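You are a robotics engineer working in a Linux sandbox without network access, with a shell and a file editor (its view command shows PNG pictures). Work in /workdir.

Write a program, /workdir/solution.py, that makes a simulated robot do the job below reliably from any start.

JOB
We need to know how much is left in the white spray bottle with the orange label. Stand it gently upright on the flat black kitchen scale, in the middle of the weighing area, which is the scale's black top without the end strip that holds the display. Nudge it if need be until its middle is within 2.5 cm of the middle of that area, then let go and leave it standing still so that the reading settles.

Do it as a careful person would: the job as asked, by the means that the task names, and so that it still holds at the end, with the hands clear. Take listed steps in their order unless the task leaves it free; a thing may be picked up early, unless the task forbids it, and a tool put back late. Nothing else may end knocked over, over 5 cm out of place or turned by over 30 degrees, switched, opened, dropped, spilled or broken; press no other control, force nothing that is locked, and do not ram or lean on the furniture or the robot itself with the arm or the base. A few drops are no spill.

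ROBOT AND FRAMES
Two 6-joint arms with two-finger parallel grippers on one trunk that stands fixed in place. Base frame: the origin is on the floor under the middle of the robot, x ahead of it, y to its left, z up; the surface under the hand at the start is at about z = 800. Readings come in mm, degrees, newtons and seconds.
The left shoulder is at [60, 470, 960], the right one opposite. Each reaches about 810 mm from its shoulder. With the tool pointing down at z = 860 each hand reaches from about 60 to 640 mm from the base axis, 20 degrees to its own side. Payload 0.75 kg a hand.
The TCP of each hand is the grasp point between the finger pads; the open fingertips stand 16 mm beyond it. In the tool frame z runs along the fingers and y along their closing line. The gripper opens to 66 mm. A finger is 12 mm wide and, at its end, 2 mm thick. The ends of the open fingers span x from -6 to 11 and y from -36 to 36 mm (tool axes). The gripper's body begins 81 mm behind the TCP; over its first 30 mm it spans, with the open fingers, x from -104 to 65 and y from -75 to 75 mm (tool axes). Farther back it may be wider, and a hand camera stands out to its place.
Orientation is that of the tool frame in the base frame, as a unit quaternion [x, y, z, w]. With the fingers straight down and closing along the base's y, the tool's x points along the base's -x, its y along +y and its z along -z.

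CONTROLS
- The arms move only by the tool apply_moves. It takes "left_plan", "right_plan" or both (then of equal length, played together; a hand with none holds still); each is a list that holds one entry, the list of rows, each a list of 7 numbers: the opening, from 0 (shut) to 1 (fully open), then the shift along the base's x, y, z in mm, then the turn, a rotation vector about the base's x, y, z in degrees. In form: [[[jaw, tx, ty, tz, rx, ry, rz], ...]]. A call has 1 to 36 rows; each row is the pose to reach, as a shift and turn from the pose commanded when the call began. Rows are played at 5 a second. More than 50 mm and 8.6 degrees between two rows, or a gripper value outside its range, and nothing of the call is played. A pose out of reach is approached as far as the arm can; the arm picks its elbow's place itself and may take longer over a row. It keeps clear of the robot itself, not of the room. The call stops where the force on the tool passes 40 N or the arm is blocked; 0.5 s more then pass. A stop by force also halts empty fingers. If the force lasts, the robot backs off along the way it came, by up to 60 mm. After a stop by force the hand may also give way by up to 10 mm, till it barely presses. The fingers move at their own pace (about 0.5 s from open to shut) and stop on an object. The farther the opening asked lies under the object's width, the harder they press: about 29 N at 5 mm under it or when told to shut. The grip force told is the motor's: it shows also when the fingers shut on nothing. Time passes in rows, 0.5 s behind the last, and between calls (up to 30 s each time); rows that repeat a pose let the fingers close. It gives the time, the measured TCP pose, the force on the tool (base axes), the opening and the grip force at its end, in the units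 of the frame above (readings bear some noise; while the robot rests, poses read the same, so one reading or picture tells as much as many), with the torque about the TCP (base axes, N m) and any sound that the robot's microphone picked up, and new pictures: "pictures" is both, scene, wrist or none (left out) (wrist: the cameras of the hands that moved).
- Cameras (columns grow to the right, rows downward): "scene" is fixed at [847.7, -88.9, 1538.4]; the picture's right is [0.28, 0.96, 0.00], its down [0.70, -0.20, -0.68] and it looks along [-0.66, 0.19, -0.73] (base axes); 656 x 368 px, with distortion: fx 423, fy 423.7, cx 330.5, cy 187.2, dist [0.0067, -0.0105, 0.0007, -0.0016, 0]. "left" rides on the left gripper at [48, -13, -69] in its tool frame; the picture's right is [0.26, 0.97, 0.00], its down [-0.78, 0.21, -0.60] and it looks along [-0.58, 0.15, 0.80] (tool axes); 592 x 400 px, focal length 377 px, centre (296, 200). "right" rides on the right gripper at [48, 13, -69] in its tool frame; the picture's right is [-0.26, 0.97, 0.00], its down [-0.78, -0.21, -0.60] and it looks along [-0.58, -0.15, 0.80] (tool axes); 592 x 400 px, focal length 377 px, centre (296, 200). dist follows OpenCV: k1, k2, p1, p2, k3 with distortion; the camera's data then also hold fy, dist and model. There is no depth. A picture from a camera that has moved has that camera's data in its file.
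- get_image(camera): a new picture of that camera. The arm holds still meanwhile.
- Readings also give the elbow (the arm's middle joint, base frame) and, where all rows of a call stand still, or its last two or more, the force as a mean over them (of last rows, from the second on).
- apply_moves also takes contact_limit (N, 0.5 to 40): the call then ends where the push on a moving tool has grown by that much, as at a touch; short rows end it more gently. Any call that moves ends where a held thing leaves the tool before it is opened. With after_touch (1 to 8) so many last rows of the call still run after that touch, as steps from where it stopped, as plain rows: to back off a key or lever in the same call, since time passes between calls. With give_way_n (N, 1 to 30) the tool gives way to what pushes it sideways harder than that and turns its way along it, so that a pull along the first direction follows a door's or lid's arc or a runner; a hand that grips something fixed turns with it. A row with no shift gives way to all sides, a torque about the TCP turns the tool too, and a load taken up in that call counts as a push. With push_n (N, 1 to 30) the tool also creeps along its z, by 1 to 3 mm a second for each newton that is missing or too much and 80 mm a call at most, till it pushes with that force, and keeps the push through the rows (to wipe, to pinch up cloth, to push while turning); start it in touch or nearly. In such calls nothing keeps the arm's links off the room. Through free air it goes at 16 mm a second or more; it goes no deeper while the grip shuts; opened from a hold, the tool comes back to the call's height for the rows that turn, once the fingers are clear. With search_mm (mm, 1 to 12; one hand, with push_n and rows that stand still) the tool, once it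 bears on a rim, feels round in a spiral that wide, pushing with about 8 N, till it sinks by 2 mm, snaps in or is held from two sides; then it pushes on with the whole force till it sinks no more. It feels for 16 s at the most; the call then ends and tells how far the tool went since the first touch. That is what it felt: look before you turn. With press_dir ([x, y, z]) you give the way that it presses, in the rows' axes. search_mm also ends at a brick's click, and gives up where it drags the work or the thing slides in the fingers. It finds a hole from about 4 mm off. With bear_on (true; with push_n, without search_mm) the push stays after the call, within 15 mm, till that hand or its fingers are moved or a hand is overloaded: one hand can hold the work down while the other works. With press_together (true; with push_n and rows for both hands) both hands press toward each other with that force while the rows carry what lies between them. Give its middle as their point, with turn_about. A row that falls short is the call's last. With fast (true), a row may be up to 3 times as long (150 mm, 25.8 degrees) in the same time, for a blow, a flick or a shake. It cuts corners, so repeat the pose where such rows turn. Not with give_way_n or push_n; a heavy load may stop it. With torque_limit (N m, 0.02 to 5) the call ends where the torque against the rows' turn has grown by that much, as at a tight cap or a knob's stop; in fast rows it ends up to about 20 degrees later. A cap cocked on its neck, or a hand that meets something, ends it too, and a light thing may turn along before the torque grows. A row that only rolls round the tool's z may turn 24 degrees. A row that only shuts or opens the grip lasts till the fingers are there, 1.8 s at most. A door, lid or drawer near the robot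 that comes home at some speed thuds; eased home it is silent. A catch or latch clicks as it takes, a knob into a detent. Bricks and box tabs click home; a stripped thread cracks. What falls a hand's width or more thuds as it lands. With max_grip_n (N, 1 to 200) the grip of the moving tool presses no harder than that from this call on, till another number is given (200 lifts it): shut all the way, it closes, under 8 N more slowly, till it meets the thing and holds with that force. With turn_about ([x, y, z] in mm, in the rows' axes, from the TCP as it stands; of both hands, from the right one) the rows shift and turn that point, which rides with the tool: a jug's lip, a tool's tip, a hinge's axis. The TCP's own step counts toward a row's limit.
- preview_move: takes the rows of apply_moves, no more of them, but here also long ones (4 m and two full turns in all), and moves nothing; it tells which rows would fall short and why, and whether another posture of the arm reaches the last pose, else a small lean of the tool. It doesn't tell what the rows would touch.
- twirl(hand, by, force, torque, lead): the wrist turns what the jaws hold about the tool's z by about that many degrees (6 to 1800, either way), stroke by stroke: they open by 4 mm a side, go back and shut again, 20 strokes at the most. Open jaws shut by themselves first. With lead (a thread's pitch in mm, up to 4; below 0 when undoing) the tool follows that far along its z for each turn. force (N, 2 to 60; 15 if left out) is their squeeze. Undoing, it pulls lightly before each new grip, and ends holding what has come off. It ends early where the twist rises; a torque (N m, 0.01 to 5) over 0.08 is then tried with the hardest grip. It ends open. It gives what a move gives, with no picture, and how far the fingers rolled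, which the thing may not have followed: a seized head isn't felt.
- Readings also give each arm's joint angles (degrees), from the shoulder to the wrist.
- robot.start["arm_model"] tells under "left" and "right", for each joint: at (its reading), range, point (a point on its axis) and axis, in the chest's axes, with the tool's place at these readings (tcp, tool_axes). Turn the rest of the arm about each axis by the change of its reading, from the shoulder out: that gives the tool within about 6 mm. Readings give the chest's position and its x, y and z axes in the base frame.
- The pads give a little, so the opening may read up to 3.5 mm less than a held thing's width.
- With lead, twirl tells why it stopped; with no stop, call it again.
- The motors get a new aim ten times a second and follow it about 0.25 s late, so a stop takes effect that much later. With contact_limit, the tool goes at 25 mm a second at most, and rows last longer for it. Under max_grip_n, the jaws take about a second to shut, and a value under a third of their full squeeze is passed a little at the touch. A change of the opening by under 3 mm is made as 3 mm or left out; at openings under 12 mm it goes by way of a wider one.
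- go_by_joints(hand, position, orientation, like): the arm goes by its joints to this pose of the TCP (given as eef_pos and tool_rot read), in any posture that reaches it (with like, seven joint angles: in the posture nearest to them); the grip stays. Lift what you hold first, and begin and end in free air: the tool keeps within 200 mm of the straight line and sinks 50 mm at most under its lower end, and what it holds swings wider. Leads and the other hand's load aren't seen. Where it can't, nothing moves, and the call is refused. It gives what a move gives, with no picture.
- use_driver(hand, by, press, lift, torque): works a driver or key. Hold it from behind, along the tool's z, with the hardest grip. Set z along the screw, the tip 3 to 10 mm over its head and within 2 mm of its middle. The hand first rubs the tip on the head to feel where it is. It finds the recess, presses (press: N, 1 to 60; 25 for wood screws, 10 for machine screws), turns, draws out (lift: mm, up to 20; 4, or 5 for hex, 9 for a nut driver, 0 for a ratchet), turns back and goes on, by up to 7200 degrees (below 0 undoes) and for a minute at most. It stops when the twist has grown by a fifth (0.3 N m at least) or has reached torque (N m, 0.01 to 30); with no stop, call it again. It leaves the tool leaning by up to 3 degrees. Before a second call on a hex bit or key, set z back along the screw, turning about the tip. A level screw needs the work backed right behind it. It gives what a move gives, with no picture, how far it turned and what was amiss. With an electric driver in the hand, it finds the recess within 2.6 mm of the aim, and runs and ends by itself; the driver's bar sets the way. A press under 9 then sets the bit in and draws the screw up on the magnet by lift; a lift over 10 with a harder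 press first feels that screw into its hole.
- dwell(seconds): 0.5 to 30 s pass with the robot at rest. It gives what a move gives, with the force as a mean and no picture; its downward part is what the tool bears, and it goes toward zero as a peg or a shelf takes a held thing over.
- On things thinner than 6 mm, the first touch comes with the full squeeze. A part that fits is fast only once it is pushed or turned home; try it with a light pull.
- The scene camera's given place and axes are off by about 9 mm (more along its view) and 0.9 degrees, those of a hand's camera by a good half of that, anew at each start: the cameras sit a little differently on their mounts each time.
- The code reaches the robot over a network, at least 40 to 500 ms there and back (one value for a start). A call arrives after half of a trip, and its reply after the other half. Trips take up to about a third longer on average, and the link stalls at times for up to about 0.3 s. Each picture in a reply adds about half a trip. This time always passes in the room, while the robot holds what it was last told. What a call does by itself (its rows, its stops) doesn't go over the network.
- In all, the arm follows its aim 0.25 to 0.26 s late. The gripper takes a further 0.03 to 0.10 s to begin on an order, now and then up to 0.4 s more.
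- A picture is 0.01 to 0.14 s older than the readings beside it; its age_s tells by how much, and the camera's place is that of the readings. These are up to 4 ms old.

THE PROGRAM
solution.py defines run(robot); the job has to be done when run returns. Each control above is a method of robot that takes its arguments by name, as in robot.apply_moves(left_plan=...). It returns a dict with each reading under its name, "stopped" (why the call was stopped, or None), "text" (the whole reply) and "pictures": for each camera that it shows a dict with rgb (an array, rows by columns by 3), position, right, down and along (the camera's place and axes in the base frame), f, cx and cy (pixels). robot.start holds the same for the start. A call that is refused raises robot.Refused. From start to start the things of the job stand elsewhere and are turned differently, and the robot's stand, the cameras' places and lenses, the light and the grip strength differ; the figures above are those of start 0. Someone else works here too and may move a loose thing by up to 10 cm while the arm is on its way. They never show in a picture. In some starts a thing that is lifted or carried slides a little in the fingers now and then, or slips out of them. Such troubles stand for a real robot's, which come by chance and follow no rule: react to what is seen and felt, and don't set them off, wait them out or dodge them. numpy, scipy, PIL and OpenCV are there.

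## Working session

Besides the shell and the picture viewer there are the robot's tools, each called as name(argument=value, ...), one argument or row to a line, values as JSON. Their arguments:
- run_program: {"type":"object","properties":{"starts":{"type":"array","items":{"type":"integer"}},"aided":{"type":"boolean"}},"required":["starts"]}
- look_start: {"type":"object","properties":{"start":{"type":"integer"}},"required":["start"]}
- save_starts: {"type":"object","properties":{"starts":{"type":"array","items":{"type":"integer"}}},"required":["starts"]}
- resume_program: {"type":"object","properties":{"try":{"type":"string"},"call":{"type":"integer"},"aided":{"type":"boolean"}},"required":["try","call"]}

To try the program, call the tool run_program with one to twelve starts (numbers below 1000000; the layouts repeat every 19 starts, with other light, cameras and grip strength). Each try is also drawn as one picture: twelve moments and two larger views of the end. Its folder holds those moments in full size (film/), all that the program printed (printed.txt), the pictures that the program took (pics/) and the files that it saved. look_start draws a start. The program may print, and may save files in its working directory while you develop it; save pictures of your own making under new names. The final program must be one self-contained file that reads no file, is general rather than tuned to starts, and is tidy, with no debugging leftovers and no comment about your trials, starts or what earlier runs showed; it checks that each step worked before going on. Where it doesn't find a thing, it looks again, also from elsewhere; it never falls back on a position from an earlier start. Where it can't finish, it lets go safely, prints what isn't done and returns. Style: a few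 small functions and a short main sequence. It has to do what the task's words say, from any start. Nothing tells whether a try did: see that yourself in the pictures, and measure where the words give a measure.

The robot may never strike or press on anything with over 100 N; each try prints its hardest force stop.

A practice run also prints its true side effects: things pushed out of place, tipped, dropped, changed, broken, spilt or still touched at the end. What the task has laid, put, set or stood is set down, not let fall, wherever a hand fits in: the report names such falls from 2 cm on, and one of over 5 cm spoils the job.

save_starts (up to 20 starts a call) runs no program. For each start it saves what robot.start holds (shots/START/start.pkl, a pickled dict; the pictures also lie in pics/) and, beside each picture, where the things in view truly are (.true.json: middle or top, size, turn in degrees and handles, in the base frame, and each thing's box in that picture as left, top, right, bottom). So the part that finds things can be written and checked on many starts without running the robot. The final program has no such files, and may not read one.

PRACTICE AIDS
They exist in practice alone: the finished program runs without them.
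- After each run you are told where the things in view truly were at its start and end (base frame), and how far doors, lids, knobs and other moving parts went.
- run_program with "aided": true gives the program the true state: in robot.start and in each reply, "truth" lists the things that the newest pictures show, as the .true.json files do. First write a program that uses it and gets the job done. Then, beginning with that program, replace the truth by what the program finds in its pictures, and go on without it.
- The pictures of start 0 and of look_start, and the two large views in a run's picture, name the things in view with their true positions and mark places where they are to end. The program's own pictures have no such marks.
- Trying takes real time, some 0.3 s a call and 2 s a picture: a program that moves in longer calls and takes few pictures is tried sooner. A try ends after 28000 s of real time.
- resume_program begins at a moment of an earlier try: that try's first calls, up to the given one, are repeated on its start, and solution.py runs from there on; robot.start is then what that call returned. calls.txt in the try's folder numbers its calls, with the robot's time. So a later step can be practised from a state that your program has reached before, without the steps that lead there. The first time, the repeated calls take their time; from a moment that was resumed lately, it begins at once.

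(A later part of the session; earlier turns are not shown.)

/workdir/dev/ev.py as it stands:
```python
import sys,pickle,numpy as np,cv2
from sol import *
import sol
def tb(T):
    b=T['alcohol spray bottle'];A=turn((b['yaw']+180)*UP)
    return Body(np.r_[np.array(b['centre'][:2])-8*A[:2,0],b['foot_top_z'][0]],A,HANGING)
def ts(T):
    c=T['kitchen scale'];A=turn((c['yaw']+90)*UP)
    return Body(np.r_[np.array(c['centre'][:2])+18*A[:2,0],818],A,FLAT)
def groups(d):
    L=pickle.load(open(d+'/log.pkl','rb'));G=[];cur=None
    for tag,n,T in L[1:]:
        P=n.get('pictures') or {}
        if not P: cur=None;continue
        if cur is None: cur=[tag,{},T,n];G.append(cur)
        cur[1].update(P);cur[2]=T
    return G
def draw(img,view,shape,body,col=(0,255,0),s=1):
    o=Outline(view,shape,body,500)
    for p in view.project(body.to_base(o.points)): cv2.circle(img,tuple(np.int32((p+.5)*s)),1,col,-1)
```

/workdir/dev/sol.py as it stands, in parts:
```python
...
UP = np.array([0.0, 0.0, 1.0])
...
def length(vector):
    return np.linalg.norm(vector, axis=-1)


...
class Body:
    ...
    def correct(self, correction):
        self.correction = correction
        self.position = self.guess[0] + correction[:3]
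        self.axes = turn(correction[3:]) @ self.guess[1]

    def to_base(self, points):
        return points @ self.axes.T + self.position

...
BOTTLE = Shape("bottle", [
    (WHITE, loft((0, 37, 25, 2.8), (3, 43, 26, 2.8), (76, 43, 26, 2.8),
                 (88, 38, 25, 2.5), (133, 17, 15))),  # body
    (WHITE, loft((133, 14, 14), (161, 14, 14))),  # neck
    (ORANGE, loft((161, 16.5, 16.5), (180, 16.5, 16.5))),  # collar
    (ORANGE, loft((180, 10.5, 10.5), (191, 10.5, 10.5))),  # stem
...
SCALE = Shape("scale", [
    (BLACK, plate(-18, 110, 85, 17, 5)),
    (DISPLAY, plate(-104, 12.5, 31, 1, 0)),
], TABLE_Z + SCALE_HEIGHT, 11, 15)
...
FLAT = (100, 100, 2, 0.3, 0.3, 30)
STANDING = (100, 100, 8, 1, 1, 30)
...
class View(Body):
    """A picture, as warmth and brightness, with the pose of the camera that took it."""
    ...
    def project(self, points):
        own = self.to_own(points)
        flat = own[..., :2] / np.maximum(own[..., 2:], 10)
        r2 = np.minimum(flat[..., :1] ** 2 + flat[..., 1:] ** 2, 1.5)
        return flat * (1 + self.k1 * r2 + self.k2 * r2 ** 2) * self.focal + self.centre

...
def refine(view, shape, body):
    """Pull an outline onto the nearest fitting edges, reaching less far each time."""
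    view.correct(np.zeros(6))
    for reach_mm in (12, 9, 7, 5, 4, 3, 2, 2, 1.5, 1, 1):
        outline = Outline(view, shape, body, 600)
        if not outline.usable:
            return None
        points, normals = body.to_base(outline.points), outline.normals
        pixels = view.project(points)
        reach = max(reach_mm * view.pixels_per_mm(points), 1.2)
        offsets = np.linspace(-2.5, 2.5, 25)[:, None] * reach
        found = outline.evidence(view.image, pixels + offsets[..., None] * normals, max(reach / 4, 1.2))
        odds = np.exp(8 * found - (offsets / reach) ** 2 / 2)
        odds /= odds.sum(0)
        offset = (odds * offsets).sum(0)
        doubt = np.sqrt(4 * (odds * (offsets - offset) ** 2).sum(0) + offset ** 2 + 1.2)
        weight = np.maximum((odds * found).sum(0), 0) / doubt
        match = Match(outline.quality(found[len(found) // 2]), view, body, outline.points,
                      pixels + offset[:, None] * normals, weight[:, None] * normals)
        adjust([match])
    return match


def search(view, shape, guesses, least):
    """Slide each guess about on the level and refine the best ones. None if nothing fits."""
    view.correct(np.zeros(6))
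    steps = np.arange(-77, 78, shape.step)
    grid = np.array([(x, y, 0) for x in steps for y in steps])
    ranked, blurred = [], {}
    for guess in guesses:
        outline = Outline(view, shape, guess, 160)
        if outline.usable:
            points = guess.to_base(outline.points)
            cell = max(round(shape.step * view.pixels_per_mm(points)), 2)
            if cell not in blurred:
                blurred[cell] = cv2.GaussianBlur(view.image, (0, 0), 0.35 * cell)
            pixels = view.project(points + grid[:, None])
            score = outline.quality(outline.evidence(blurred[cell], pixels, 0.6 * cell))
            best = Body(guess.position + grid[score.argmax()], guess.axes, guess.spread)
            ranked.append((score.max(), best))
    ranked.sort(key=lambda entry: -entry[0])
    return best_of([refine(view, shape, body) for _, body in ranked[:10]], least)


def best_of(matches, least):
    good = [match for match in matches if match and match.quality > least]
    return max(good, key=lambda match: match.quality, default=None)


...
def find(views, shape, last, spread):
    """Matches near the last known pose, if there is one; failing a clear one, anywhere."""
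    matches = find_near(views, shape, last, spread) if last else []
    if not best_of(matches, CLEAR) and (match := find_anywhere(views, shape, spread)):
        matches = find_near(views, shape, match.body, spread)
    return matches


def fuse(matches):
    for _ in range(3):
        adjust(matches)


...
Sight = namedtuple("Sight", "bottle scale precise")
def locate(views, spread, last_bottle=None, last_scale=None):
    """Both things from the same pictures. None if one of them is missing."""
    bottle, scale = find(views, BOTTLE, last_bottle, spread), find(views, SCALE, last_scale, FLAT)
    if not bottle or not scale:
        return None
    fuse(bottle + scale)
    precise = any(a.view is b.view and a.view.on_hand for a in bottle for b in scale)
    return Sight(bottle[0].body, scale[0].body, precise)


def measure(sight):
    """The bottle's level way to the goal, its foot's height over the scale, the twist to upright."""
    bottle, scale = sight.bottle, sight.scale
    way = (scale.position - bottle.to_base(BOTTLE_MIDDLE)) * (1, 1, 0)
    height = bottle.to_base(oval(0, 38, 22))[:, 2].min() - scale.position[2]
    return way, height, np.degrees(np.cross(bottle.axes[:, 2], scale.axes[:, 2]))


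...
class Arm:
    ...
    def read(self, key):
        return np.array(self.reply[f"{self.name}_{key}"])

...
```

run_program(
  starts=[40,41,43,45,46,47,48,50,51,54,55,56],
  aided=true,
)

```text
start 40: the program ran to its end; ended at 64 s after 51 calls; force stops 0; side effects: none; picture: runs/014_start40/film.png
truly, at the start (base frame, mm): alcohol spray bottle middle [358.0, 243.0, 912.0], turned -90.0 degrees; kitchen scale pan top [492.0, -50.0, 818.0], turned -90.0 degrees; alcohol spray bottle trigger middle [358.0, 274.0, 980.0], turned to -0.0 degrees (shut 0.0, open 20.0); kitchen scale tare button middle [388.0, -105.0, 819.0], slid to -0.0 (shut 0.0, open 2.0); kitchen scale middle [474.0, -50.0, 809.0], turned -90.0 degrees; dial middle [444.0, -270.0, 848.0], turned to 0.0 degrees (shut 0.0, open 355.0); kitchen timer middle [444.0, -270.0, 817.0], turned -90.0 degrees; egg middle [653.0, 407.0, 834.0], turned -167.0 degrees
truly, at the end (base frame, mm): alcohol spray bottle middle [496.0, -51.0, 930.0], turned -75.0 degrees; alcohol spray bottle trigger middle [488.0, -21.0, 998.0], turned to -0.0 degrees (shut 0.0, open 20.0); dial middle [444.0, -270.0, 848.0], turned to 0.0 degrees (shut 0.0, open 355.0); kitchen timer middle [444.0, -270.0, 817.0], turned -90.0 degrees; kitchen scale middle [474.0, -50.0, 809.0], turned -90.0 degrees; kitchen scale tare button middle [388.0, -105.0, 819.0], slid to -0.0 (shut 0.0, open 2.0)
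truly, parts that move: alcohol spray bottle trigger turns from 0 (shut) to 20 (open) degrees: -0 at the start, -0 to -0 on the way, -0 at the end; kitchen scale tare button slides from 0 (shut) to 2 (open) mm: -0 at the start, -0 to -0 on the way, -0 at the end; dial turns from 0 (shut) to 355 (open) degrees: 0 at the start, 0 to 0 on the way, 0 at the end
Done: the bottle stands 7 mm from the middle.

start 41: the program ran to its end; ended at 82 s after 51 calls; force stops 0; side effects: none; picture: runs/014_start41/film.png
truly, at the start (base frame, mm): alcohol spray bottle middle [364.0, 275.0, 912.0], turned -90.0 degrees; kitchen scale pan top [334.0, -50.0, 818.0], turned -90.0 degrees; alcohol spray bottle trigger middle [364.0, 306.0, 980.0], turned to -0.0 degrees (shut 0.0, open 20.0); kitchen scale middle [316.0, -50.0, 809.0], turned -90.0 degrees; kitchen scale tare button middle [230.0, -105.0, 819.0], slid to -0.0 (shut 0.0, open 2.0); dial middle [286.0, -270.0, 848.0], turned to 0.0 degrees (shut 0.0, open 355.0); kitchen timer middle [286.0, -270.0, 817.0], turned -90.0 degrees; egg middle [495.0, 407.0, 834.0], turned -167.0 degrees
truly, at the end (base frame, mm): alcohol spray bottle middle [338.0, -48.0, 930.0], turned -83.0 degrees; kitchen scale pan top [334.0, -50.0, 818.0], turned -90.0 degrees; alcohol spray bottle trigger middle [334.0, -18.0, 998.0], turned to -0.0 degrees (shut 0.0, open 20.0); dial middle [286.0, -270.0, 848.0], turned to 0.0 degrees (shut 0.0, open 355.0); kitchen scale middle [316.0, -50.0, 809.0], turned -90.0 degrees; kitchen timer middle [286.0, -270.0, 817.0], turned -90.0 degrees; kitchen scale tare button middle [230.0, -105.0, 819.0], slid to -0.0 (shut 0.0, open 2.0)
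truly, parts that move: alcohol spray bottle trigger turns from 0 (shut) to 20 (open) degrees: -0 at the start, -0 to -0 on the way, -0 at the end; kitchen scale tare button slides from 0 (shut) to 2 (open) mm: -0 at the start, -0 to -0 on the way, -0 at the end; dial turns from 0 (shut) to 355 (open) degrees: 0 at the start, 0 to 0 on the way, 0 at the end
Done: the bottle stands 6 mm from the middle.

start 43: the program ran to its end; ended at 88 s after 56 calls; force stops 0; side effects: none; picture: runs/014_start43/film.png
truly, at the start (base frame, mm): alcohol spray bottle middle [407.0, 235.0, 912.0], turned -90.0 degrees; kitchen scale pan top [388.0, -134.0, 818.0], turned -90.0 degrees; alcohol spray bottle trigger middle [407.0, 266.0, 980.0], turned to -0.0 degrees (shut 0.0, open 20.0); kitchen scale middle [370.0, -134.0, 809.0], turned -90.0 degrees; kitchen scale tare button middle [284.0, -189.0, 819.0], slid to -0.0 (shut 0.0, open 2.0); dial middle [340.0, -354.0, 848.0], turned to 0.0 degrees (shut 0.0, open 355.0); egg middle [549.0, 323.0, 834.0], turned -167.0 degrees; kitchen timer middle [340.0, -354.0, 817.0], turned -90.0 degrees; small brown mushroom middle [575.0, 440.0, 821.0], turned -50.0 degrees; large foam sheet middle [699.0, 13.0, 807.0], turned -90.0 degrees; small brown mushroom middle [605.0, 476.0, 820.0], turned 42.0 degrees; brown mushroom middle [725.0, 19.0, 833.0], turned -90.0 degrees
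truly, at the end (base frame, mm): alcohol spray bottle middle [388.0, -132.0, 930.0], turned -91.0 degrees; alcohol spray bottle trigger middle [389.0, -102.0, 998.0], turned to -0.0 degrees (shut 0.0, open 20.0); dial middle [340.0, -354.0, 848.0], turned to 0.0 degrees (shut 0.0, open 355.0); kitchen timer middle [340.0, -354.0, 817.0], turned -90.0 degrees; kitchen scale middle [370.0, -134.0, 809.0], turned -90.0 degrees; kitchen scale tare button middle [284.0, -189.0, 819.0], slid to -0.0 (shut 0.0, open 2.0)
truly, parts that move: alcohol spray bottle trigger turns from 0 (shut) to 20 (open) degrees: -0 at the start, -0 to -0 on the way, -0 at the end; kitchen scale tare button slides from 0 (shut) to 2 (open) mm: -0 at the start, -0 to -0 on the way, -0 at the end; dial turns from 0 (shut) to 355 (open) degrees: 0 at the start, 0 to 0 on the way, 0 at the end
Done: the bottle stands 3 mm from the middle.

start 45: the program ran to its end; ended at 69 s after 57 calls; force stops 0; side effects: none; picture: runs/014_start45/film.png
truly, at the start (base frame, mm): alcohol spray bottle middle [517.0, 273.0, 912.0], turned -90.0 degrees; kitchen scale pan top [475.0, -100.0, 818.0], turned -90.0 degrees; kitchen scale tare button middle [371.0, -155.0, 819.0], slid to -0.0 (shut 0.0, open 2.0); kitchen scale middle [457.0, -100.0, 809.0], turned -90.0 degrees; alcohol spray bottle trigger middle [517.0, 304.0, 980.0], turned to -0.0 degrees (shut 0.0, open 20.0); dial middle [427.0, -320.0, 848.0], turned to 0.0 degrees (shut 0.0, open 355.0); kitchen timer middle [427.0, -320.0, 817.0], turned -90.0 degrees
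truly, at the end (base frame, mm): alcohol spray bottle middle [476.0, -99.0, 930.0], turned -79.0 degrees; alcohol spray bottle trigger middle [470.0, -69.0, 998.0], turned to -0.0 degrees (shut 0.0, open 20.0); dial middle [427.0, -320.0, 848.0], turned to 0.0 degrees (shut 0.0, open 355.0); kitchen timer middle [427.0, -320.0, 817.0], turned -90.0 degrees; kitchen scale middle [457.0, -100.0, 809.0], turned -90.0 degrees; kitchen scale tare button middle [371.0, -155.0, 819.0], slid to -0.0 (shut 0.0, open 2.0)
truly, parts that move: kitchen scale tare button slides from 0 (shut) to 2 (open) mm: -0 at the start, -0 to -0 on the way, -0 at the end; alcohol spray bottle trigger turns from 0 (shut) to 20 (open) degrees: -0 at the start, -0 to -0 on the way, -0 at the end; dial turns from 0 (shut) to 355 (open) degrees: 0 at the start, 0 to 0 on the way, 0 at the end; egg box lid turns from 0 (shut) to 150 (open) degrees: -0 at the start, -0 to -0 on the way, -0 at the end
Done: the bottle stands 6 mm from the middle.

start 46: the program ran to its end; ended at 65 s after 52 calls; force stops 0; side effects: none; picture: runs/014_start46/film.png
truly, at the start (base frame, mm): alcohol spray bottle middle [395.0, 228.0, 912.0], turned -90.0 degrees; kitchen scale pan top [515.0, -100.0, 818.0], turned -90.0 degrees; alcohol spray bottle trigger middle [395.0, 259.0, 980.0], turned to -0.0 degrees (shut 0.0, open 20.0); kitchen scale tare button middle [411.0, -155.0, 819.0], slid to -0.0 (shut 0.0, open 2.0); kitchen scale middle [497.0, -100.0, 809.0], turned -90.0 degrees; dial middle [467.0, -320.0, 848.0], turned to 0.0 degrees (shut 0.0, open 355.0); kitchen timer middle [467.0, -320.0, 817.0], turned -90.0 degrees
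truly, at the end (base frame, mm): alcohol spray bottle middle [517.0, -101.0, 930.0], turned -75.0 degrees; kitchen scale pan top [515.0, -100.0, 818.0], turned -90.0 degrees; alcohol spray bottle trigger middle [509.0, -71.0, 998.0], turned to -0.0 degrees (shut 0.0, open 20.0); dial middle [467.0, -320.0, 848.0], turned to 0.0 degrees (shut 0.0, open 355.0); kitchen timer middle [467.0, -320.0, 817.0], turned -90.0 degrees; kitchen scale middle [497.0, -100.0, 809.0], turned -90.0 degrees; kitchen scale tare button middle [411.0, -155.0, 819.0], slid to -0.0 (shut 0.0, open 2.0)
truly, parts that move: alcohol spray bottle trigger turns from 0 (shut) to 20 (open) degrees: -0 at the start, -0 to -0 on the way, -0 at the end; kitchen scale tare button slides from 0 (shut) to 2 (open) mm: -0 at the start, -0 to -0 on the way, -0 at the end; dial turns from 0 (shut) to 355 (open) degrees: 0 at the start, 0 to 0 on the way, 0 at the end
Done: the bottle stands 8 mm from the middle.

start 47: the program ran to its end; ended at 59 s after 47 calls; force stops 0; side effects: none; picture: runs/014_start47/film.png
truly, at the start (base frame, mm): alcohol spray bottle middle [411.0, 121.0, 912.0], turned -90.0 degrees; kitchen scale pan top [353.0, -100.0, 818.0], turned -90.0 degrees; lime middle [405.0, 747.0, 824.0]; kiwi middle [332.0, 824.0, 823.0]; egg cup middle [440.0, 670.0, 831.0], turned -90.0 degrees; kitchen scale middle [335.0, -100.0, 809.0], turned -90.0 degrees; alcohol spray bottle trigger middle [411.0, 152.0, 980.0], turned to -0.0 degrees (shut 0.0, open 20.0); plum middle [419.0, 829.0, 824.0]; dial middle [305.0, -320.0, 848.0], turned to 0.0 degrees (shut 0.0, open 355.0); cereal bowl middle [570.0, 775.0, 834.0], turned -90.0 degrees; kitchen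 timer middle [305.0, -320.0, 817.0], turned -90.0 degrees; mushroom punnet middle [565.0, 535.0, 825.0], turned -90.0 degrees
truly, at the end (base frame, mm): alcohol spray bottle middle [355.0, -99.0, 930.0], turned -89.0 degrees; kitchen scale pan top [353.0, -100.0, 818.0], turned -90.0 degrees; alcohol spray bottle trigger middle [354.0, -68.0, 998.0], turned to -0.0 degrees (shut 0.0, open 20.0); dial middle [305.0, -320.0, 848.0], turned to 0.0 degrees (shut 0.0, open 355.0); kitchen scale middle [335.0, -100.0, 809.0], turned -90.0 degrees; kitchen timer middle [305.0, -320.0, 817.0], turned -90.0 degrees; kitchen scale tare button middle [249.0, -155.0, 819.0], slid to -0.0 (shut 0.0, open 2.0)
truly, parts that move: alcohol spray bottle trigger turns from 0 (shut) to 20 (open) degrees: -0 at the start, -0 to -0 on the way, -0 at the end; dial turns from 0 (shut) to 355 (open) degrees: 0 at the start, 0 to 0 on the way, 0 at the end; kitchen scale tare button slides from 0 (shut) to 2 (open) mm: -0 at the start, -0 to -0 on the way, -0 at the end
Done: the bottle stands 4 mm from the middle.

start 48: the program ran to its end; ended at 74 s after 58 calls; force stops 0; side effects: none; picture: runs/014_start48/film.png
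truly, at the start (base frame, mm): alcohol spray bottle middle [473.0, 285.0, 912.0], turned -90.0 degrees; kitchen scale pan top [438.0, -47.0, 818.0], turned -90.0 degrees; alcohol spray bottle trigger middle [473.0, 316.0, 980.0], turned to -0.0 degrees (shut 0.0, open 20.0); kitchen scale tare button middle [334.0, -102.0, 819.0], slid to -0.0 (shut 0.0, open 2.0); kitchen scale middle [420.0, -47.0, 809.0], turned -90.0 degrees; dial middle [390.0, -267.0, 848.0], turned to 0.0 degrees (shut 0.0, open 355.0); kitchen timer middle [390.0, -267.0, 817.0], turned -90.0 degrees; egg middle [599.0, 410.0, 834.0], turned -167.0 degrees
truly, at the end (base frame, mm): alcohol spray bottle middle [439.0, -48.0, 930.0], turned -81.0 degrees; alcohol spray bottle trigger middle [434.0, -17.0, 998.0], turned to -0.0 degrees (shut 0.0, open 20.0); dial middle [390.0, -267.0, 848.0], turned to 0.0 degrees (shut 0.0, open 355.0); kitchen timer middle [390.0, -267.0, 817.0], turned -90.0 degrees; kitchen scale middle [420.0, -47.0, 809.0], turned -90.0 degrees; kitchen scale tare button middle [334.0, -102.0, 819.0], slid to -0.0 (shut 0.0, open 2.0)
truly, parts that move: alcohol spray bottle trigger turns from 0 (shut) to 20 (open) degrees: -0 at the start, -0 to -0 on the way, -0 at the end; kitchen scale tare button slides from 0 (shut) to 2 (open) mm: -0 at the start, -0 to -0 on the way, -0 at the end; dial turns from 0 (shut) to 355 (open) degrees: 0 at the start, 0 to 0 on the way, 0 at the end
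Done: the bottle stands 4 mm from the middle.

start 50: the program ran to its end; ended at 89 s after 52 calls; force stops 0; side effects: none; picture: runs/014_start50/film.png
truly, at the start (base frame, mm): alcohol spray bottle middle [482.0, 152.0, 912.0], turned -90.0 degrees; kitchen scale pan top [443.0, -100.0, 818.0], turned -90.0 degrees; lime middle [405.0, 747.0, 824.0]; kiwi middle [332.0, 824.0, 823.0]; kitchen scale tare button middle [339.0, -155.0, 819.0], slid to -0.0 (shut 0.0, open 2.0); egg cup middle [440.0, 670.0, 831.0], turned -90.0 degrees; plum middle [419.0, 829.0, 824.0]; kitchen scale middle [425.0, -100.0, 809.0], turned -90.0 degrees; dial middle [395.0, -320.0, 848.0], turned to 0.0 degrees (shut 0.0, open 355.0); alcohol spray bottle trigger middle [482.0, 183.0, 980.0], turned to -0.0 degrees (shut 0.0, open 20.0); cereal bowl middle [570.0, 775.0, 834.0], turned -90.0 degrees; kitchen timer middle [395.0, -320.0, 817.0], turned -90.0 degrees; small brown mushroom middle [633.0, 598.0, 820.0], turned 109.0 degrees
truly, at the end (base frame, mm): alcohol spray bottle middle [442.0, -101.0, 930.0], turned -82.0 degrees; kitchen scale pan top [443.0, -100.0, 818.0], turned -90.0 degrees; alcohol spray bottle trigger middle [438.0, -71.0, 998.0], turned to -0.0 degrees (shut 0.0, open 20.0); dial middle [395.0, -320.0, 848.0], turned to 0.0 degrees (shut 0.0, open 355.0); kitchen timer middle [395.0, -320.0, 817.0], turned -90.0 degrees; kitchen scale middle [425.0, -100.0, 809.0], turned -90.0 degrees; kitchen scale tare button middle [339.0, -155.0, 819.0], slid to -0.0 (shut 0.0, open 2.0)
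truly, parts that move: kitchen scale tare button slides from 0 (shut) to 2 (open) mm: -0 at the start, -0 to -0 on the way, -0 at the end; dial turns from 0 (shut) to 355 (open) degrees: 0 at the start, 0 to 0 on the way, 0 at the end; alcohol spray bottle trigger turns from 0 (shut) to 20 (open) degrees: -0 at the start, -0 to -0 on the way, -0 at the end
Done: the bottle stands 4 mm from the middle.

start 51: the program ran to its end; ended at 60 s after 48 calls; force stops 0; side effects: none; picture: runs/014_start51/film.png
truly, at the start (base frame, mm): alcohol spray bottle middle [349.0, 53.0, 912.0], turned -90.0 degrees; kitchen scale pan top [388.0, -183.0, 818.0], turned -90.0 degrees; alcohol spray bottle trigger middle [349.0, 84.0, 980.0], turned to -0.0 degrees (shut 0.0, open 20.0); kitchen scale tare button middle [284.0, -238.0, 819.0], slid to -0.0 (shut 0.0, open 2.0); dial middle [340.0, -403.0, 848.0], turned to 0.0 degrees (shut 0.0, open 355.0); kitchen scale middle [370.0, -183.0, 809.0], turned -90.0 degrees; kitchen timer middle [340.0, -403.0, 817.0], turned -90.0 degrees; egg middle [549.0, 274.0, 834.0], turned -167.0 degrees
truly, at the end (base frame, mm): alcohol spray bottle middle [389.0, -180.0, 930.0], turned -86.0 degrees; kitchen scale pan top [388.0, -183.0, 818.0], turned -90.0 degrees; alcohol spray bottle trigger middle [387.0, -150.0, 998.0], turned to -0.0 degrees (shut 0.0, open 20.0); dial middle [340.0, -403.0, 848.0], turned to 0.0 degrees (shut 0.0, open 355.0); kitchen timer middle [340.0, -403.0, 817.0], turned -90.0 degrees; kitchen scale middle [370.0, -183.0, 809.0], turned -90.0 degrees; kitchen scale tare button middle [284.0, -238.0, 819.0], slid to -0.0 (shut 0.0, open 2.0)
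truly, parts that move: alcohol spray bottle trigger turns from 0 (shut) to 20 (open) degrees: -0 at the start, -0 to -0 on the way, -0 at the end; kitchen scale tare button slides from 0 (shut) to 2 (open) mm: -0 at the start, -0 to -0 on the way, -0 at the end; dial turns from 0 (shut) to 355 (open) degrees: 0 at the start, 0 to 0 on the way, 0 at the end
Done: the bottle stands 4 mm from the middle.

start 54: the program ran to its end; ended at 68 s after 46 calls; force stops 0; side effects: none; picture: runs/014_start54/film.png
truly, at the start (base frame, mm): alcohol spray bottle middle [420.0, 85.0, 912.0], turned -90.0 degrees; kitchen scale pan top [509.0, -100.0, 818.0], turned -90.0 degrees; alcohol spray bottle trigger middle [420.0, 116.0, 980.0], turned to -0.0 degrees (shut 0.0, open 20.0); kitchen scale tare button middle [405.0, -155.0, 819.0], slid to -0.0 (shut 0.0, open 2.0); dial middle [461.0, -320.0, 848.0], turned to 0.0 degrees (shut 0.0, open 355.0); kitchen scale middle [491.0, -100.0, 809.0], turned -90.0 degrees; kitchen timer middle [461.0, -320.0, 817.0], turned -90.0 degrees
truly, at the end (base frame, mm): alcohol spray bottle middle [511.0, -99.0, 930.0], turned -77.0 degrees; kitchen scale pan top [509.0, -100.0, 818.0], turned -90.0 degrees; alcohol spray bottle trigger middle [504.0, -69.0, 998.0], turned to -0.0 degrees (shut 0.0, open 20.0); dial middle [461.0, -320.0, 848.0], turned to 0.0 degrees (shut 0.0, open 355.0); kitchen timer middle [461.0, -320.0, 817.0], turned -90.0 degrees; kitchen scale middle [491.0, -100.0, 809.0], turned -90.0 degrees; kitchen scale tare button middle [405.0, -155.0, 819.0], slid to -0.0 (shut 0.0, open 2.0)
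truly, parts that move: alcohol spray bottle trigger turns from 0 (shut) to 20 (open) degrees: -0 at the start, -0 to -0 on the way, -0 at the end; kitchen scale tare button slides from 0 (shut) to 2 (open) mm: -0 at the start, -0 to -0 on the way, -0 at the end; dial turns from 0 (shut) to 355 (open) degrees: 0 at the start, 0 to 0 on the way, 0 at the end
Done: the bottle stands 7 mm from the middle.

start 55: the program ran to its end; ended at 68 s after 48 calls; force stops 0; side effects: none; picture: runs/014_start55/film.png
truly, at the start (base frame, mm): alcohol spray bottle middle [321.0, -19.0, 912.0], turned -90.0 degrees; kitchen scale pan top [388.0, -199.0, 818.0], turned -90.0 degrees; alcohol spray bottle trigger middle [321.0, 12.0, 980.0], turned to -0.0 degrees (shut 0.0, open 20.0); dial middle [340.0, -419.0, 848.0], turned to 0.0 degrees (shut 0.0, open 355.0); kitchen timer middle [340.0, -419.0, 817.0], turned -90.0 degrees; kitchen scale middle [370.0, -199.0, 809.0], turned -90.0 degrees; kitchen scale tare button middle [284.0, -254.0, 819.0], slid to -0.0 (shut 0.0, open 2.0); egg middle [549.0, 258.0, 834.0], turned -167.0 degrees; large foam sheet middle [699.0, -52.0, 807.0], turned -90.0 degrees; brown mushroom middle [725.0, -46.0, 833.0], turned -90.0 degrees; small foam sheet middle [709.0, -554.0, 802.0], turned -90.0 degrees
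truly, at the end (base frame, mm): alcohol spray bottle middle [388.0, -199.0, 930.0], turned -88.0 degrees; kitchen scale pan top [388.0, -199.0, 818.0], turned -90.0 degrees; alcohol spray bottle trigger middle [387.0, -169.0, 998.0], turned to -0.0 degrees (shut 0.0, open 20.0); dial middle [340.0, -419.0, 848.0], turned to 0.0 degrees (shut 0.0, open 355.0); kitchen scale middle [370.0, -199.0, 809.0], turned -90.0 degrees; kitchen timer middle [340.0, -419.0, 817.0], turned -90.0 degrees; kitchen scale tare button middle [284.0, -254.0, 819.0], slid to -0.0 (shut 0.0, open 2.0)
truly, parts that move: alcohol spray bottle trigger turns from 0 (shut) to 20 (open) degrees: -0 at the start, -0 to -0 on the way, -0 at the end; dial turns from 0 (shut) to 355 (open) degrees: 0 at the start, 0 to 0 on the way, 0 at the end; kitchen scale tare button slides from 0 (shut) to 2 (open) mm: -0 at the start, -0 to -0 on the way, -0 at the end
Done: the bottle stands 5 mm from the middle.

start 56: the program ran to its end; ended at 86 s after 50 calls; force stops 0; side effects: none; picture: runs/014_start56/film.png
truly, at the start (base frame, mm): alcohol spray bottle middle [344.0, 281.0, 912.0], turned -90.0 degrees; kitchen scale pan top [388.0, -44.0, 818.0], turned -90.0 degrees; alcohol spray bottle trigger middle [344.0, 312.0, 980.0], turned to -0.0 degrees (shut 0.0, open 20.0); kitchen scale middle [370.0, -44.0, 809.0], turned -90.0 degrees; kitchen scale tare button middle [284.0, -99.0, 819.0], slid to -0.0 (shut 0.0, open 2.0); dial middle [340.0, -264.0, 848.0], turned to 0.0 degrees (shut 0.0, open 355.0); kitchen timer middle [340.0, -264.0, 817.0], turned -90.0 degrees; egg middle [549.0, 413.0, 834.0], turned -167.0 degrees
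truly, at the end (base frame, mm): alcohol spray bottle middle [389.0, -45.0, 930.0], turned -81.0 degrees; alcohol spray bottle trigger middle [384.0, -14.0, 998.0], turned to -0.0 degrees (shut 0.0, open 20.0); dial middle [340.0, -264.0, 848.0], turned to 0.0 degrees (shut 0.0, open 355.0); kitchen timer middle [340.0, -264.0, 817.0], turned -90.0 degrees; kitchen scale middle [370.0, -44.0, 809.0], turned -90.0 degrees; kitchen scale tare button middle [284.0, -99.0, 819.0], slid to -0.0 (shut 0.0, open 2.0)
truly, parts that move: alcohol spray bottle trigger turns from 0 (shut) to 20 (open) degrees: -0 at the start, -0 to -0 on the way, -0 at the end; kitchen scale tare button slides from 0 (shut) to 2 (open) mm: -0 at the start, -0 to -0 on the way, -0 at the end; dial turns from 0 (shut) to 355 (open) degrees: 0 at the start, 0 to 0 on the way, 0 at the end
Done: the bottle stands 5 mm from the middle.
```

```bash
cd /workdir && python dev/rep.py 014
```

```text
40 Fmax 26 open [27] grip [134] 135 foot [35 53 42 38 35 36 40] rel (817, 1, 5.0) END [ 4. -1.] t0
41 Fmax 25 open [25] grip [132] 133 foot [33 49 46 38 35 33 38 42] rel (818, 1, 6.2) END [4. 2.] t0
43 Fmax 22 open [28] grip [166] 171 foot [-1 19 31 29 31 32 33 34 37] rel (817, 2, 5.9) END [0. 2.] t0
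45 Fmax 23 open [26] grip [133] 133 foot [20 45 51 37 37 39 35 39 42] rel (817, 1, 4.9) END [1. 1.] t0
46 Fmax 30 open [25] grip [156] 156 foot [14 33 32 33 34 37 40] rel (817, 1, 3.9) END [ 2. -1.] t0
47 Fmax 20 open [28] grip [156] 158 foot [8 32 42 40 36 36] rel (816, 4, 6.3) [MOVED withdraw 49.8: [  0 -11   0   0   0   0]] END [2. 1.] t0
48 Fmax 28 open [24] grip [154] 155 foot [18 42 52 45 46 48 55 64 62 49] rel (817, 1, 6.4) END [ 1. -1.] t0
50 Fmax 25 open [25, 66] grip [148] 359 foot [11 35 43 46 51 44 40 43] rel (817, 1, 4.5) END [-1. -1.] t0
51 Fmax 28 open [24, 25, 26] grip [138] 146 foot [19 44 50 46 44 34 41] rel (818, 1, 3.4) END [1. 3.] t0
54 Fmax 27 open [24] grip [155] 156 foot [5 30 37 43 41 38] rel (817, 2, 5.7) END [2. 1.] t0
55 Fmax 31 open [23, 25] grip [145] 151 foot [12 36 45 47 41 40] rel (818, 1, 3.4) END [0. 0.] t0
56 Fmax 26 open [26] grip [140] 142 foot [35 46 37 34 33 35 38] rel (817, 2, 4.5) END [ 1. -1.] t0
```

```bash
cd /workdir && f(){ cut -c1-150 | sed 's/ o \([0-9.]*\) \[[-0-9 ]*\]/ o\1/'; }; echo 47; grep -v near runs/014_start47/long.txt | grep -E "carry|lower|withd" | tail -13 | head -11| f; echo 48; grep -v near runs/014_start48/long.txt | grep -E "carry" | tail -14 | f; echo 50;  grep -A14 -m1 "^carry" runs/014_start50/long.txt | f; echo 43; grep -E "grasp|carry" runs/014_start43/long.txt | sed -n 4,10p | f
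```

```text
47
carry l 39.6 [368.1 -81.9 992.2] F [-10.9 16.2 -1.1] o27.8  B [358 -80 949] -89.0 0 836.0
   SEEN carry [-4.1 -4.8] 25.1 [-4.8 0.8] True ERR [1.0 11.2] 7.1 4.9
carry l 41.2 [366.3 -86.2 994.5] F [-4.7 6.8 0.1] o27.8  B [355 -86 951] -89.0 3 836.0
   SEEN carry [-0.9 -7.0] 24.1 [2.0 0.4] True ERR [1.1 3.0] 6.1 -1.0
lower l 43.6 [366.7 -87.4 980.5] F [1.3 -1.0 1.1] o27.8  B [355 -88 937] -89.0 4 822.0
lower l 44.8 [366.4 -87.3 976.8] F [2.7 -1.8 1.1] o27.8  B [355 -88 934] -89.0 4 818.0
lower l 46.0 [366.5 -87.5 974.7] F [1.3 -1.9 3.4] o27.8  B [355 -88 932] -89.0 4 816.0
lower l 47.1 [366.3 -87.5 974.6] F [0.1 -1.0 3.1] o27.8  B [355 -88 932] -89.0 4 816.0
lower l 48.3 [366.4 -87.6 974.6] F [-4.9 5.2 6.3] o27.8  B [355 -88 932] -89.0 4 816.0
withdraw l 49.8 [366.6 -87.4 973.4] F [-0.9 1.0 4.3] o34.8  B [355 -99 930] -89.0 0 818.0
withdraw l 51.0 [367.0 -87.3 973.6] F [0.1 0.6 5.5] o65.9  B [355 -99 930] -89.0 0 818.0
48
   SEEN carry [-38.4 -337.9] 25.0 [-1.5 -2.1] False ERR [-2.4 -10.9] -9.0 -0.4
carry l 39.1 [476.1 207.0 999.2] F [12.2 -1.5 -11.9] o23.8  B [466 216 959] -88.0 2 845.0
   SEEN carry [-28.8 -268.0] 17.2 [-1.2 -0.3] False ERR [-0.7 -9.0] -9.8 -0.7
carry l 42.0 [465.8 138.4 999.3] F [2.2 2.0 -10.7] o23.8  B [455 147 959] -86.0 1 846.0
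   SEEN carry [-15.4 -197.7] 15.5 [-1.3 0.5] False ERR [1.9 -7.7] -12.5 0.4
carry l 43.9 [466.9 138.1 1001.8] F [1.6 0.4 -15.6] o23.8  B [456 147 962] -85.0 1 848.0
carry l 44.9 [467.3 137.9 1009.3] F [2.4 0.1 -14.2] o23.8  B [456 147 969] -85.0 1 855.0
   SEEN carry [-16.5 -197.5] 25.5 [-1.7 -0.2] False ERR [1.9 -7.5] -12.5 0.7
carry l 47.8 [457.6 70.3 1018.4] F [-12.6 9.0 -1.2] o23.8  B [447 78 978] -84.0 2 864.0
   SEEN carry [-6.1 -126.6] 35.1 [0.2 2.3] False ERR [3.4 -5.6] -10.9 0.3
carry l 50.7 [455.4 -0.5 1014.9] F [-12.8 12.8 -1.3] o23.8  B [443 7 975] -81.0 1 862.0
   SEEN carry [-7.4 -52.1] 45.4 [-0.5 1.5] True ERR [-1.8 -2.1] 1.4 0.6
carry l 53.3 [448.0 -51.9 1001.1] F [-11.6 14.2 -1.6] o23.8  B [435 -44 962] -81.0 1 849.0
   SEEN carry [1.8 0.4] 31.6 [-0.5 1.2] True ERR [-0.6 -1.6] 0.6 0.3
50
carry l 38.1 [483.4 147.1 958.8] F [0.7 1.2 -15.8] o25.2  B [480 154 926] -90.0 4 811.0
carry l 39.8 [485.6 146.1 982.6] F [-0.1 1.3 -16.0] o25.2  B [482 153 950] -90.0 4 835.0
carry l 41.1 [486.2 146.0 991.3] F [-2.5 1.5 -16.5] o25.2  B [482 153 958] -90.0 4 843.0
   near bottle
   near scale 0:0.74 [462.6 -110.8 821.3] -3.7
   NOT SEEN carry
carry r 46.2 [465.7 -371.6 1204.9] F [-12.9 3.4 -5.1] o66.0  B [483 152 961] -90.0 4 846.0
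   near bottle
   near bottle 0:0.61 [492.5 143.7 876.5] 86.3
   near scale 0:0.73 [469.1 -107.1 821.5] -3.1
   SEEN carry [-53.2 -244.5] 37.4 [-3.2 -2.7] True ERR [-13.2 3.5] 9.4 0.1
carry l 52.4 [470.9 77.1 997.2] F [-1.1 1.4 0.0] o25.2  B [469 82 965] -87.0 2 851.0
   near bottle 0:0.66 [485.0 77.5 889.5] 89.6
   near scale 0:0.73 [467.1 -107.9 822.4] -3.5
   SEEN carry [-37.2 -176.8] 38.9 [1.0 0.9] True ERR [-11.0 1.2] 6.9 -0.7
43
grasp l 35.7 [399.0 217.3 929.8] F [-0.3 0.6 6.6] o26.4  B [408 235 913] -90.0 1 800.0
carry l 37.8 [397.4 216.9 965.3] F [-0.4 0.7 -14.9] o28.3  B [407 238 913] -92.0 2 799.0
carry l 39.3 [398.6 216.7 985.7] F [0.1 -0.3 -16.1] o28.1  B [406 238 933] -92.0 1 819.0
   SEEN carry [-18.1 -365.5] 13.9 [-0.3 -0.3] True ERR [-0.2 2.5] 12.9 -0.6
carry l 42.3 [399.5 217.3 997.4] F [1.5 -0.9 -15.2] o28.1  B [407 238 945] -92.0 1 831.0
   SEEN carry [-18.2 -357.7] 30.3 [-2.6 -0.1] True ERR [0.7 10.3] 17.3 1.6
carry l 46.1 [392.5 150.7 996.8] F [-8.5 5.3 -2.2] o27.8  B [401 170 944] -91.0 3 829.0
```

```bash
cd /workdir/dev && grep -E "^(approach|grasp)|near bottle" ../runs/014_start43/long.txt | sed -n 2,13p | cut -c1-140; cat > t25.py <<'E'
from ev import *
ims=[]
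for d in ('014_start43','014_start51','014_start40'):
    G=[g for g in groups('../runs/'+d) if g[0]=='carry']
    row=[]
    for i,c in((0,'scene'),(-1,'scene'),(-1,'right')):
        tag,P,T,n=G[i];v=View(c,P[c]);b=tb(T);m=search(v,BOTTLE,[b],.3)
        u,w=np.int32(v.project((m.body if m else b).to_base(150*UP)));r=45 if c=='scene' else 90
        im=cv2.copyMakeBorder(P[c]['rgb'][:,:,::-1],r,r,r,r,0)[w:w+2*r,u:u+2*r]
        row.append(cv2.resize(im,(330,330),interpolation=cv2.INTER_CUBIC))
    ims.append(np.hstack(row))
cv2.imwrite('v.png',np.vstack(ims))
E
python t25.py
```

```text
approach l 21.5 [421.3 362.4 1194.5] F [-12.2 -1.6 -7.0] o 66.0 [-12 -4 0 92 65 93 93]  B [407 235 912] -90.0 0 800.0
   near bottle 0:0.65 [413.9 215.1 791.0] 93.1
approach l 24.9 [428.9 324.1 1045.7] F [2.7 0.4 5.8] o 66.0 [-8 11 0 114 81 90 56]  B [407 235 912] -90.0 0 800.0
   near bottle 0:0.56 [402.4 208.1 788.3] 91.7
approach l 27.4 [410.6 273.8 1005.6] F [1.7 1.8 5.1] o 66.0 [0 13 0 120 84 84 50]  B [407 235 912] -90.0 0 800.0
   near bottle 0:0.52 [399.8 214.4 786.8] 91.7
grasp l 31.2 [399.5 217.9 930.7] F [1.3 2.1 4.5] o 66.0 [9 24 0 123 94 78 36]  B [407 235 912] -90.0 0 800.0
grasp l 32.8 [399.5 217.6 929.9] F [3.9 1.3 4.0] o 49.9 [9 24 0 123 95 78 35]  B [407 235 912] -90.0 0 800.0
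grasp l 34.3 [399.3 217.5 929.7] F [-1.1 1.0 5.6] o 36.0 [9 24 0 123 95 78 35]  B [407 235 912] -90.0 0 800.0
grasp l 35.7 [399.0 217.3 929.8] F [-0.3 0.6 6.6] o 26.4 [9 24 0 123 95 78 35]  B [408 235 913] -90.0 1 800.0
   near bottle 0:0.64 1:0.64 [430.1 243.6 856.3] 86.0
   near bottle 0:0.63 1:0.64 [394.2 234.5 858.7] 88.3
```

View /workdir/dev/v.png

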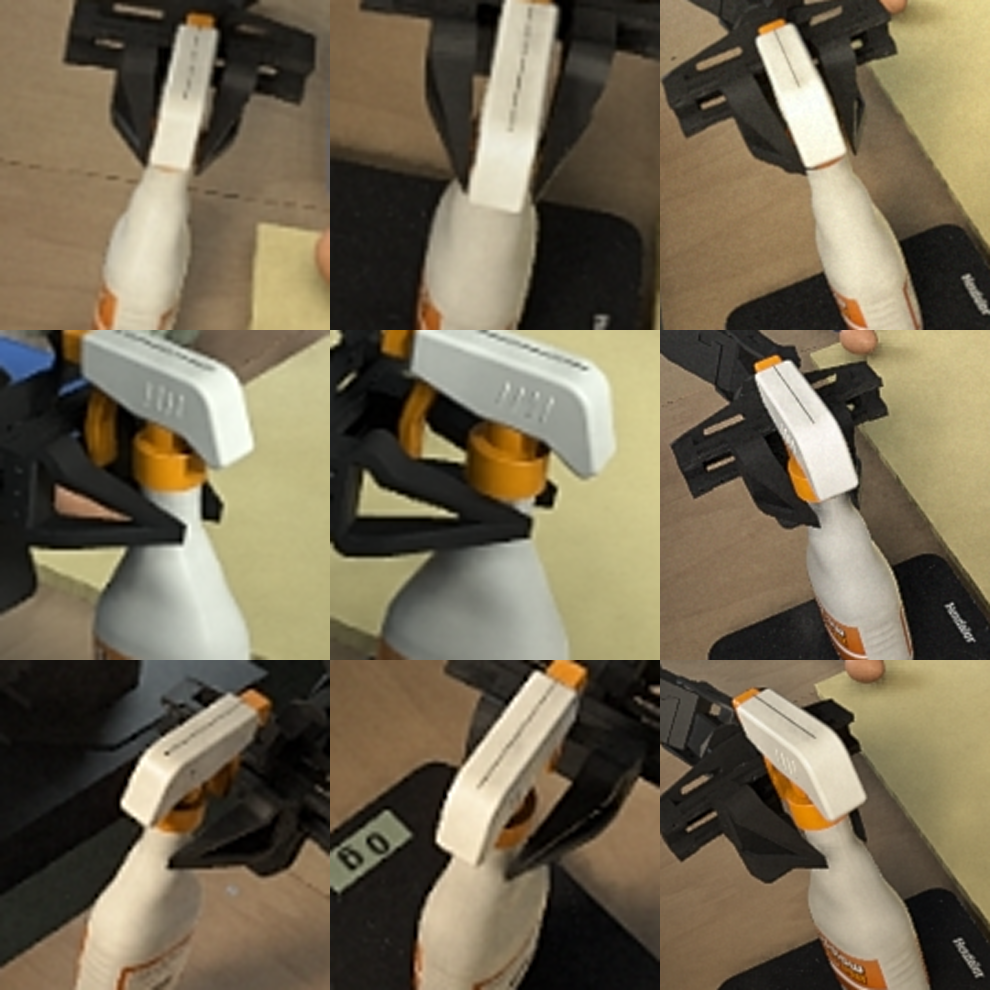

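```bash
cd /workdir/dev && grep -A3 "^carry" ../runs/014_start48/long.txt | grep near | head -8; cat > t26.py <<'E'
from ev import *
np.set_printoptions(precision=1,suppress=True)
ims=[]
for d,i in (('014_start48',0),('014_start48',2),('014_start50',0),('014_start47',3)):
    G=[g for g in groups('../runs/'+d) if g[0]=='carry']
    tag,P,T,n=G[i];v=View('right',P['right']);b=tb(T);m=search(v,BOTTLE,[b],.1)
    im=P['right']['rgb'][:,:,::-1].copy()
    if m: draw(im,v,BOTTLE,m.body);print(d,i,m.quality,m.body.position-b.position,v.correction)
    v.correct(np.zeros(6));draw(im,v,BOTTLE,b,(255,0,0))
    ims.append(im)
cv2.imwrite('v.png',np.vstack([np.hstack(ims[:2]),np.hstack(ims[2:])]))
E
python t26.py
```

```text
   near bottle 1:0.65 [485.9 278.5 836.9] 89.5
   near scale 0:0.73 1:0.69 [459.4 -54.7 822.4] -1.5
   near bottle 1:0.65 [487.1 278.8 846.4] 89.4
   near scale 0:0.73 1:0.69 [458.3 -55.4 823.7] -1.5
   near bottle 1:0.66 [481.7 208.2 838.9] 91.5
   near scale 0:0.73 1:0.69 [458.4 -55.9 824.8] -1.6
   near bottle 1:0.65 [471.3 137.5 839.7] 94.1
   near scale 0:0.73 1:0.69 [456.9 -56.1 825.8] -1.6
014_start48 0 0.23871082067489624 [40.7 74.7  0.3] [ 0.   0.  -0.  -0.4 -0.   0. ]
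014_start48 2 0.19635190069675446 [ 24.4 -55.9  -2.8] [-0.  -0.   0.1 -0.7  0.3  0. ]
014_start50 0 0.1700705885887146 [  4.3 -99.8   5.9] [ 0.   0.2 -0.2 -0.6 -0.1  0.2]
014_start47 3 0.6717185974121094 [ 32.6 -16.8   1.4] [-0.   0.  -0.1 -0.3  0.7  0.1]
```

View /workdir/dev/v.png

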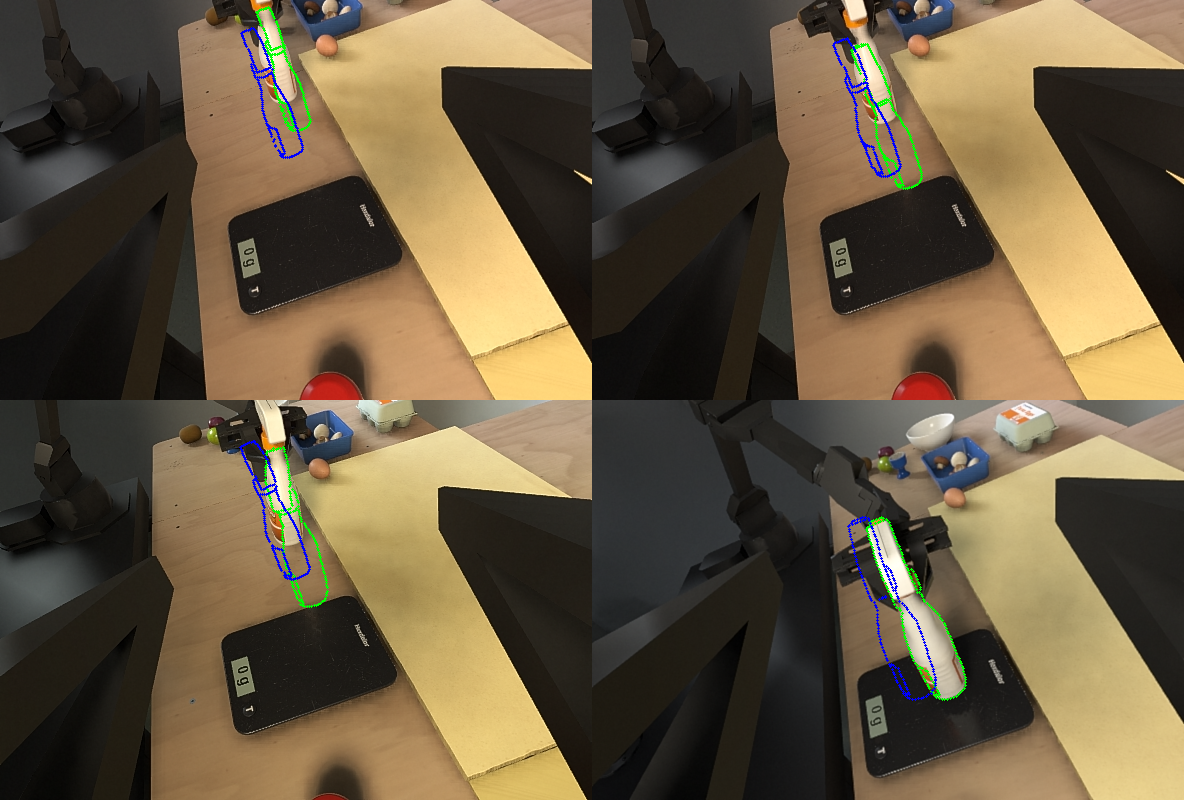

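```bash
cd /workdir && cp dev/sol.py dev/sol_014.py && python - <<'E'
s=open('dev/sol.py').read()
def rep(a,b):
    global s
    assert s.count(a)==1,a
    s=s.replace(a,b)
rep('''less far each time."""
    view.correct(np.zeros(6))
''','''less far each time."""
''')
rep('''None if nothing fits."""
    view.correct(np.zeros(6))
''','''None if nothing fits."""
''')
rep('''    return best_of([refine(view, shape, body) for _, body in ranked[:10]], least)
''','''    matches, correction = [], view.correction
    for _, body in ranked[:10]:
        matches.append(refine(view, shape, body))
        view.correct(correction)
    return best_of(matches, least)
''')
rep('''    """Both things from the same pictures. None if one of them is missing."""
    bottle, scale = find(views, BOTTLE, last_bottle, spread), find(views, SCALE, last_scale, FLAT)
    if not bottle or not scale:
        return None
''','''    """The scale, which sets the cameras right, then the bottle. None if one is missing."""
    if not (scale := find(views, SCALE, last_scale, FLAT)):
        return None
    fuse(scale)
    if not (bottle := find(views, BOTTLE, last_bottle, spread)):
        return None
''')
open('dev/sol.py','w').write(s)
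E
cd dev; cat > t27.py <<'E'
from ev import *
import glob,importlib
from multiprocessing import Pool
cv2.setNumThreads(1)
M=importlib.import_module(sys.argv[1]);tp=float(sys.argv[2]);H=(100,100,30,tp,tp,30)
def f(d):
    out=[]
    for tag,P,T,n in groups(d)[:14]:
        if tag=='approach': continue
        b,s=tb(T),ts(T);tw,th,_=measure(Sight(b,s,1));tt=T['alcohol spray bottle']['tilt']
        for cams in ([list(P)]+[['right']]*(tag=='carry' and length(tw)<60)):
            V=[M.View(c,P[c]) for c in cams]
            S=M.locate(V,H,b,s) if tag=='carry' else M.locate(V,STANDING)
            k=tag+(' near' if length(tw)<60 else ' far')+' single'*(len(cams)==1)
            out.append((k,'precise',bool(S and S.precise),d))
            if S: w,h,u=measure(S);out+=[(k,'xy',length(w-tw),d),(k,'h',h-th,d),(k,'t',abs(length(u)-tt),d)]
    return out
R=sum(Pool(2).map(f,sorted(glob.glob('../runs/009_*')+glob.glob('../runs/014_*'))),[])
for k in sorted(set(r[:2] for r in R)):
    x=np.array([r[2] for r in R if r[:2]==k],float);print(*k,len(x),[x.mean().round(3).item()] if k[1]=='precise' else np.percentile(x,[0,10,50,90,100]).round(1))
E
sed -i "s/\*(tag=='carry' and length(tw)<60)/*bool(tag=='carry' and length(tw)<60)/" t27.py
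export OMP_NUM_THREADS=1; python t27.py sol_014 8 > a.txt; python t27.py sol 8 > b.txt; python t27.py sol 1.5 > c.txt; paste a.txt <(sed 's/.*\[/[/' b.txt) <(sed 's/.*\[/[/' c.txt)
```

```text
carry far h 89 [-10.    3.    7.6  11.6  19. ]	[ 1.2  4.   7.8 11.7 19.7]	[ 1.4  4.1  7.5 11.5 17.8]
carry far precise 90 [0.922]	[1.0]	[1.0]
carry far t 89 [0.  0.1 0.6 1.8 5.1]	[0.  0.1 0.7 1.8 5.1]	[0.  0.1 0.6 1.6 4.5]
carry far xy 89 [ 0.3  1.5  3.6  8.9 14.4]	[ 0.3  1.6  3.6  8.8 22.2]	[ 0.6  1.7  3.7  7.2 17.6]
carry near h 48 [-0.   1.4  3.3  9.5 11.7]	[-0.   1.5  3.3 10.1 13.8]	[ 0.1  1.5  3.3  8.9 14.1]
carry near precise 48 [1.0]	[1.0]	[1.0]
carry near t 48 [0.1 0.3 0.7 1.4 4.7]	[0.1 0.3 0.8 1.5 4.5]	[0.  0.3 0.7 1.7 2.7]
carry near xy 48 [ 0.1  1.3  2.6  4.5 12.4]	[ 0.1  1.3  2.7  4.5 12. ]	[0.2 1.2 2.6 5.1 6.7]
carry near single h 48 [0.2 1.5 3.6 7.1 9.8]	[0.2 1.6 3.4 7.1 9.8]	[0.1 1.4 3.  6.3 7.8]
carry near single precise 48 [1.0]	[1.0]	[1.0]
carry near single t 48 [0.1 0.3 0.8 4.5 6.3]	[0.1 0.3 0.8 4.4 6.3]	[0.  0.2 0.7 1.9 2.5]
carry near single xy 48 [ 0.6  1.4  3.4 13.3 20.9]	[ 0.7  1.4  3.2 12.6 20.9]	[ 0.6  1.1  3.3  6.5 10.4]
survey far h 24 [-6.6  2.5  4.7  8.7 13. ]	[ 0.3  2.5  4.6  8.7 13. ]	[ 0.3  2.5  4.6  8.7 13. ]
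survey far precise 24 [1.0]	[1.0]	[1.0]
survey far t 24 [0.1 0.3 0.9 1.7 2.6]	[0.  0.3 0.9 1.7 2.6]	[0.  0.3 0.9 1.7 2.6]
survey far xy 24 [ 1.7  2.   5.  10.2 12.1]	[ 1.8  2.1  5.  10.2 12.1]	[ 1.8  2.1  5.  10.2 12.1]
survey near h 23 [-2.2 -0.3  1.1  2.5  3.7]	[-2.2 -0.3  1.1  2.5  3.7]	[-2.2 -0.3  1.1  2.5  3.7]
survey near precise 23 [1.0]	[1.0]	[1.0]
survey near t 23 [0.1 0.2 0.8 1.2 1.6]	[0.1 0.2 0.8 1.2 1.6]	[0.1 0.2 0.8 1.2 1.6]
survey near xy 23 [0.6 0.8 1.8 2.7 3.2]	[0.6 0.8 1.8 2.8 3.2]	[0.6 0.8 1.8 2.8 3.2]
```

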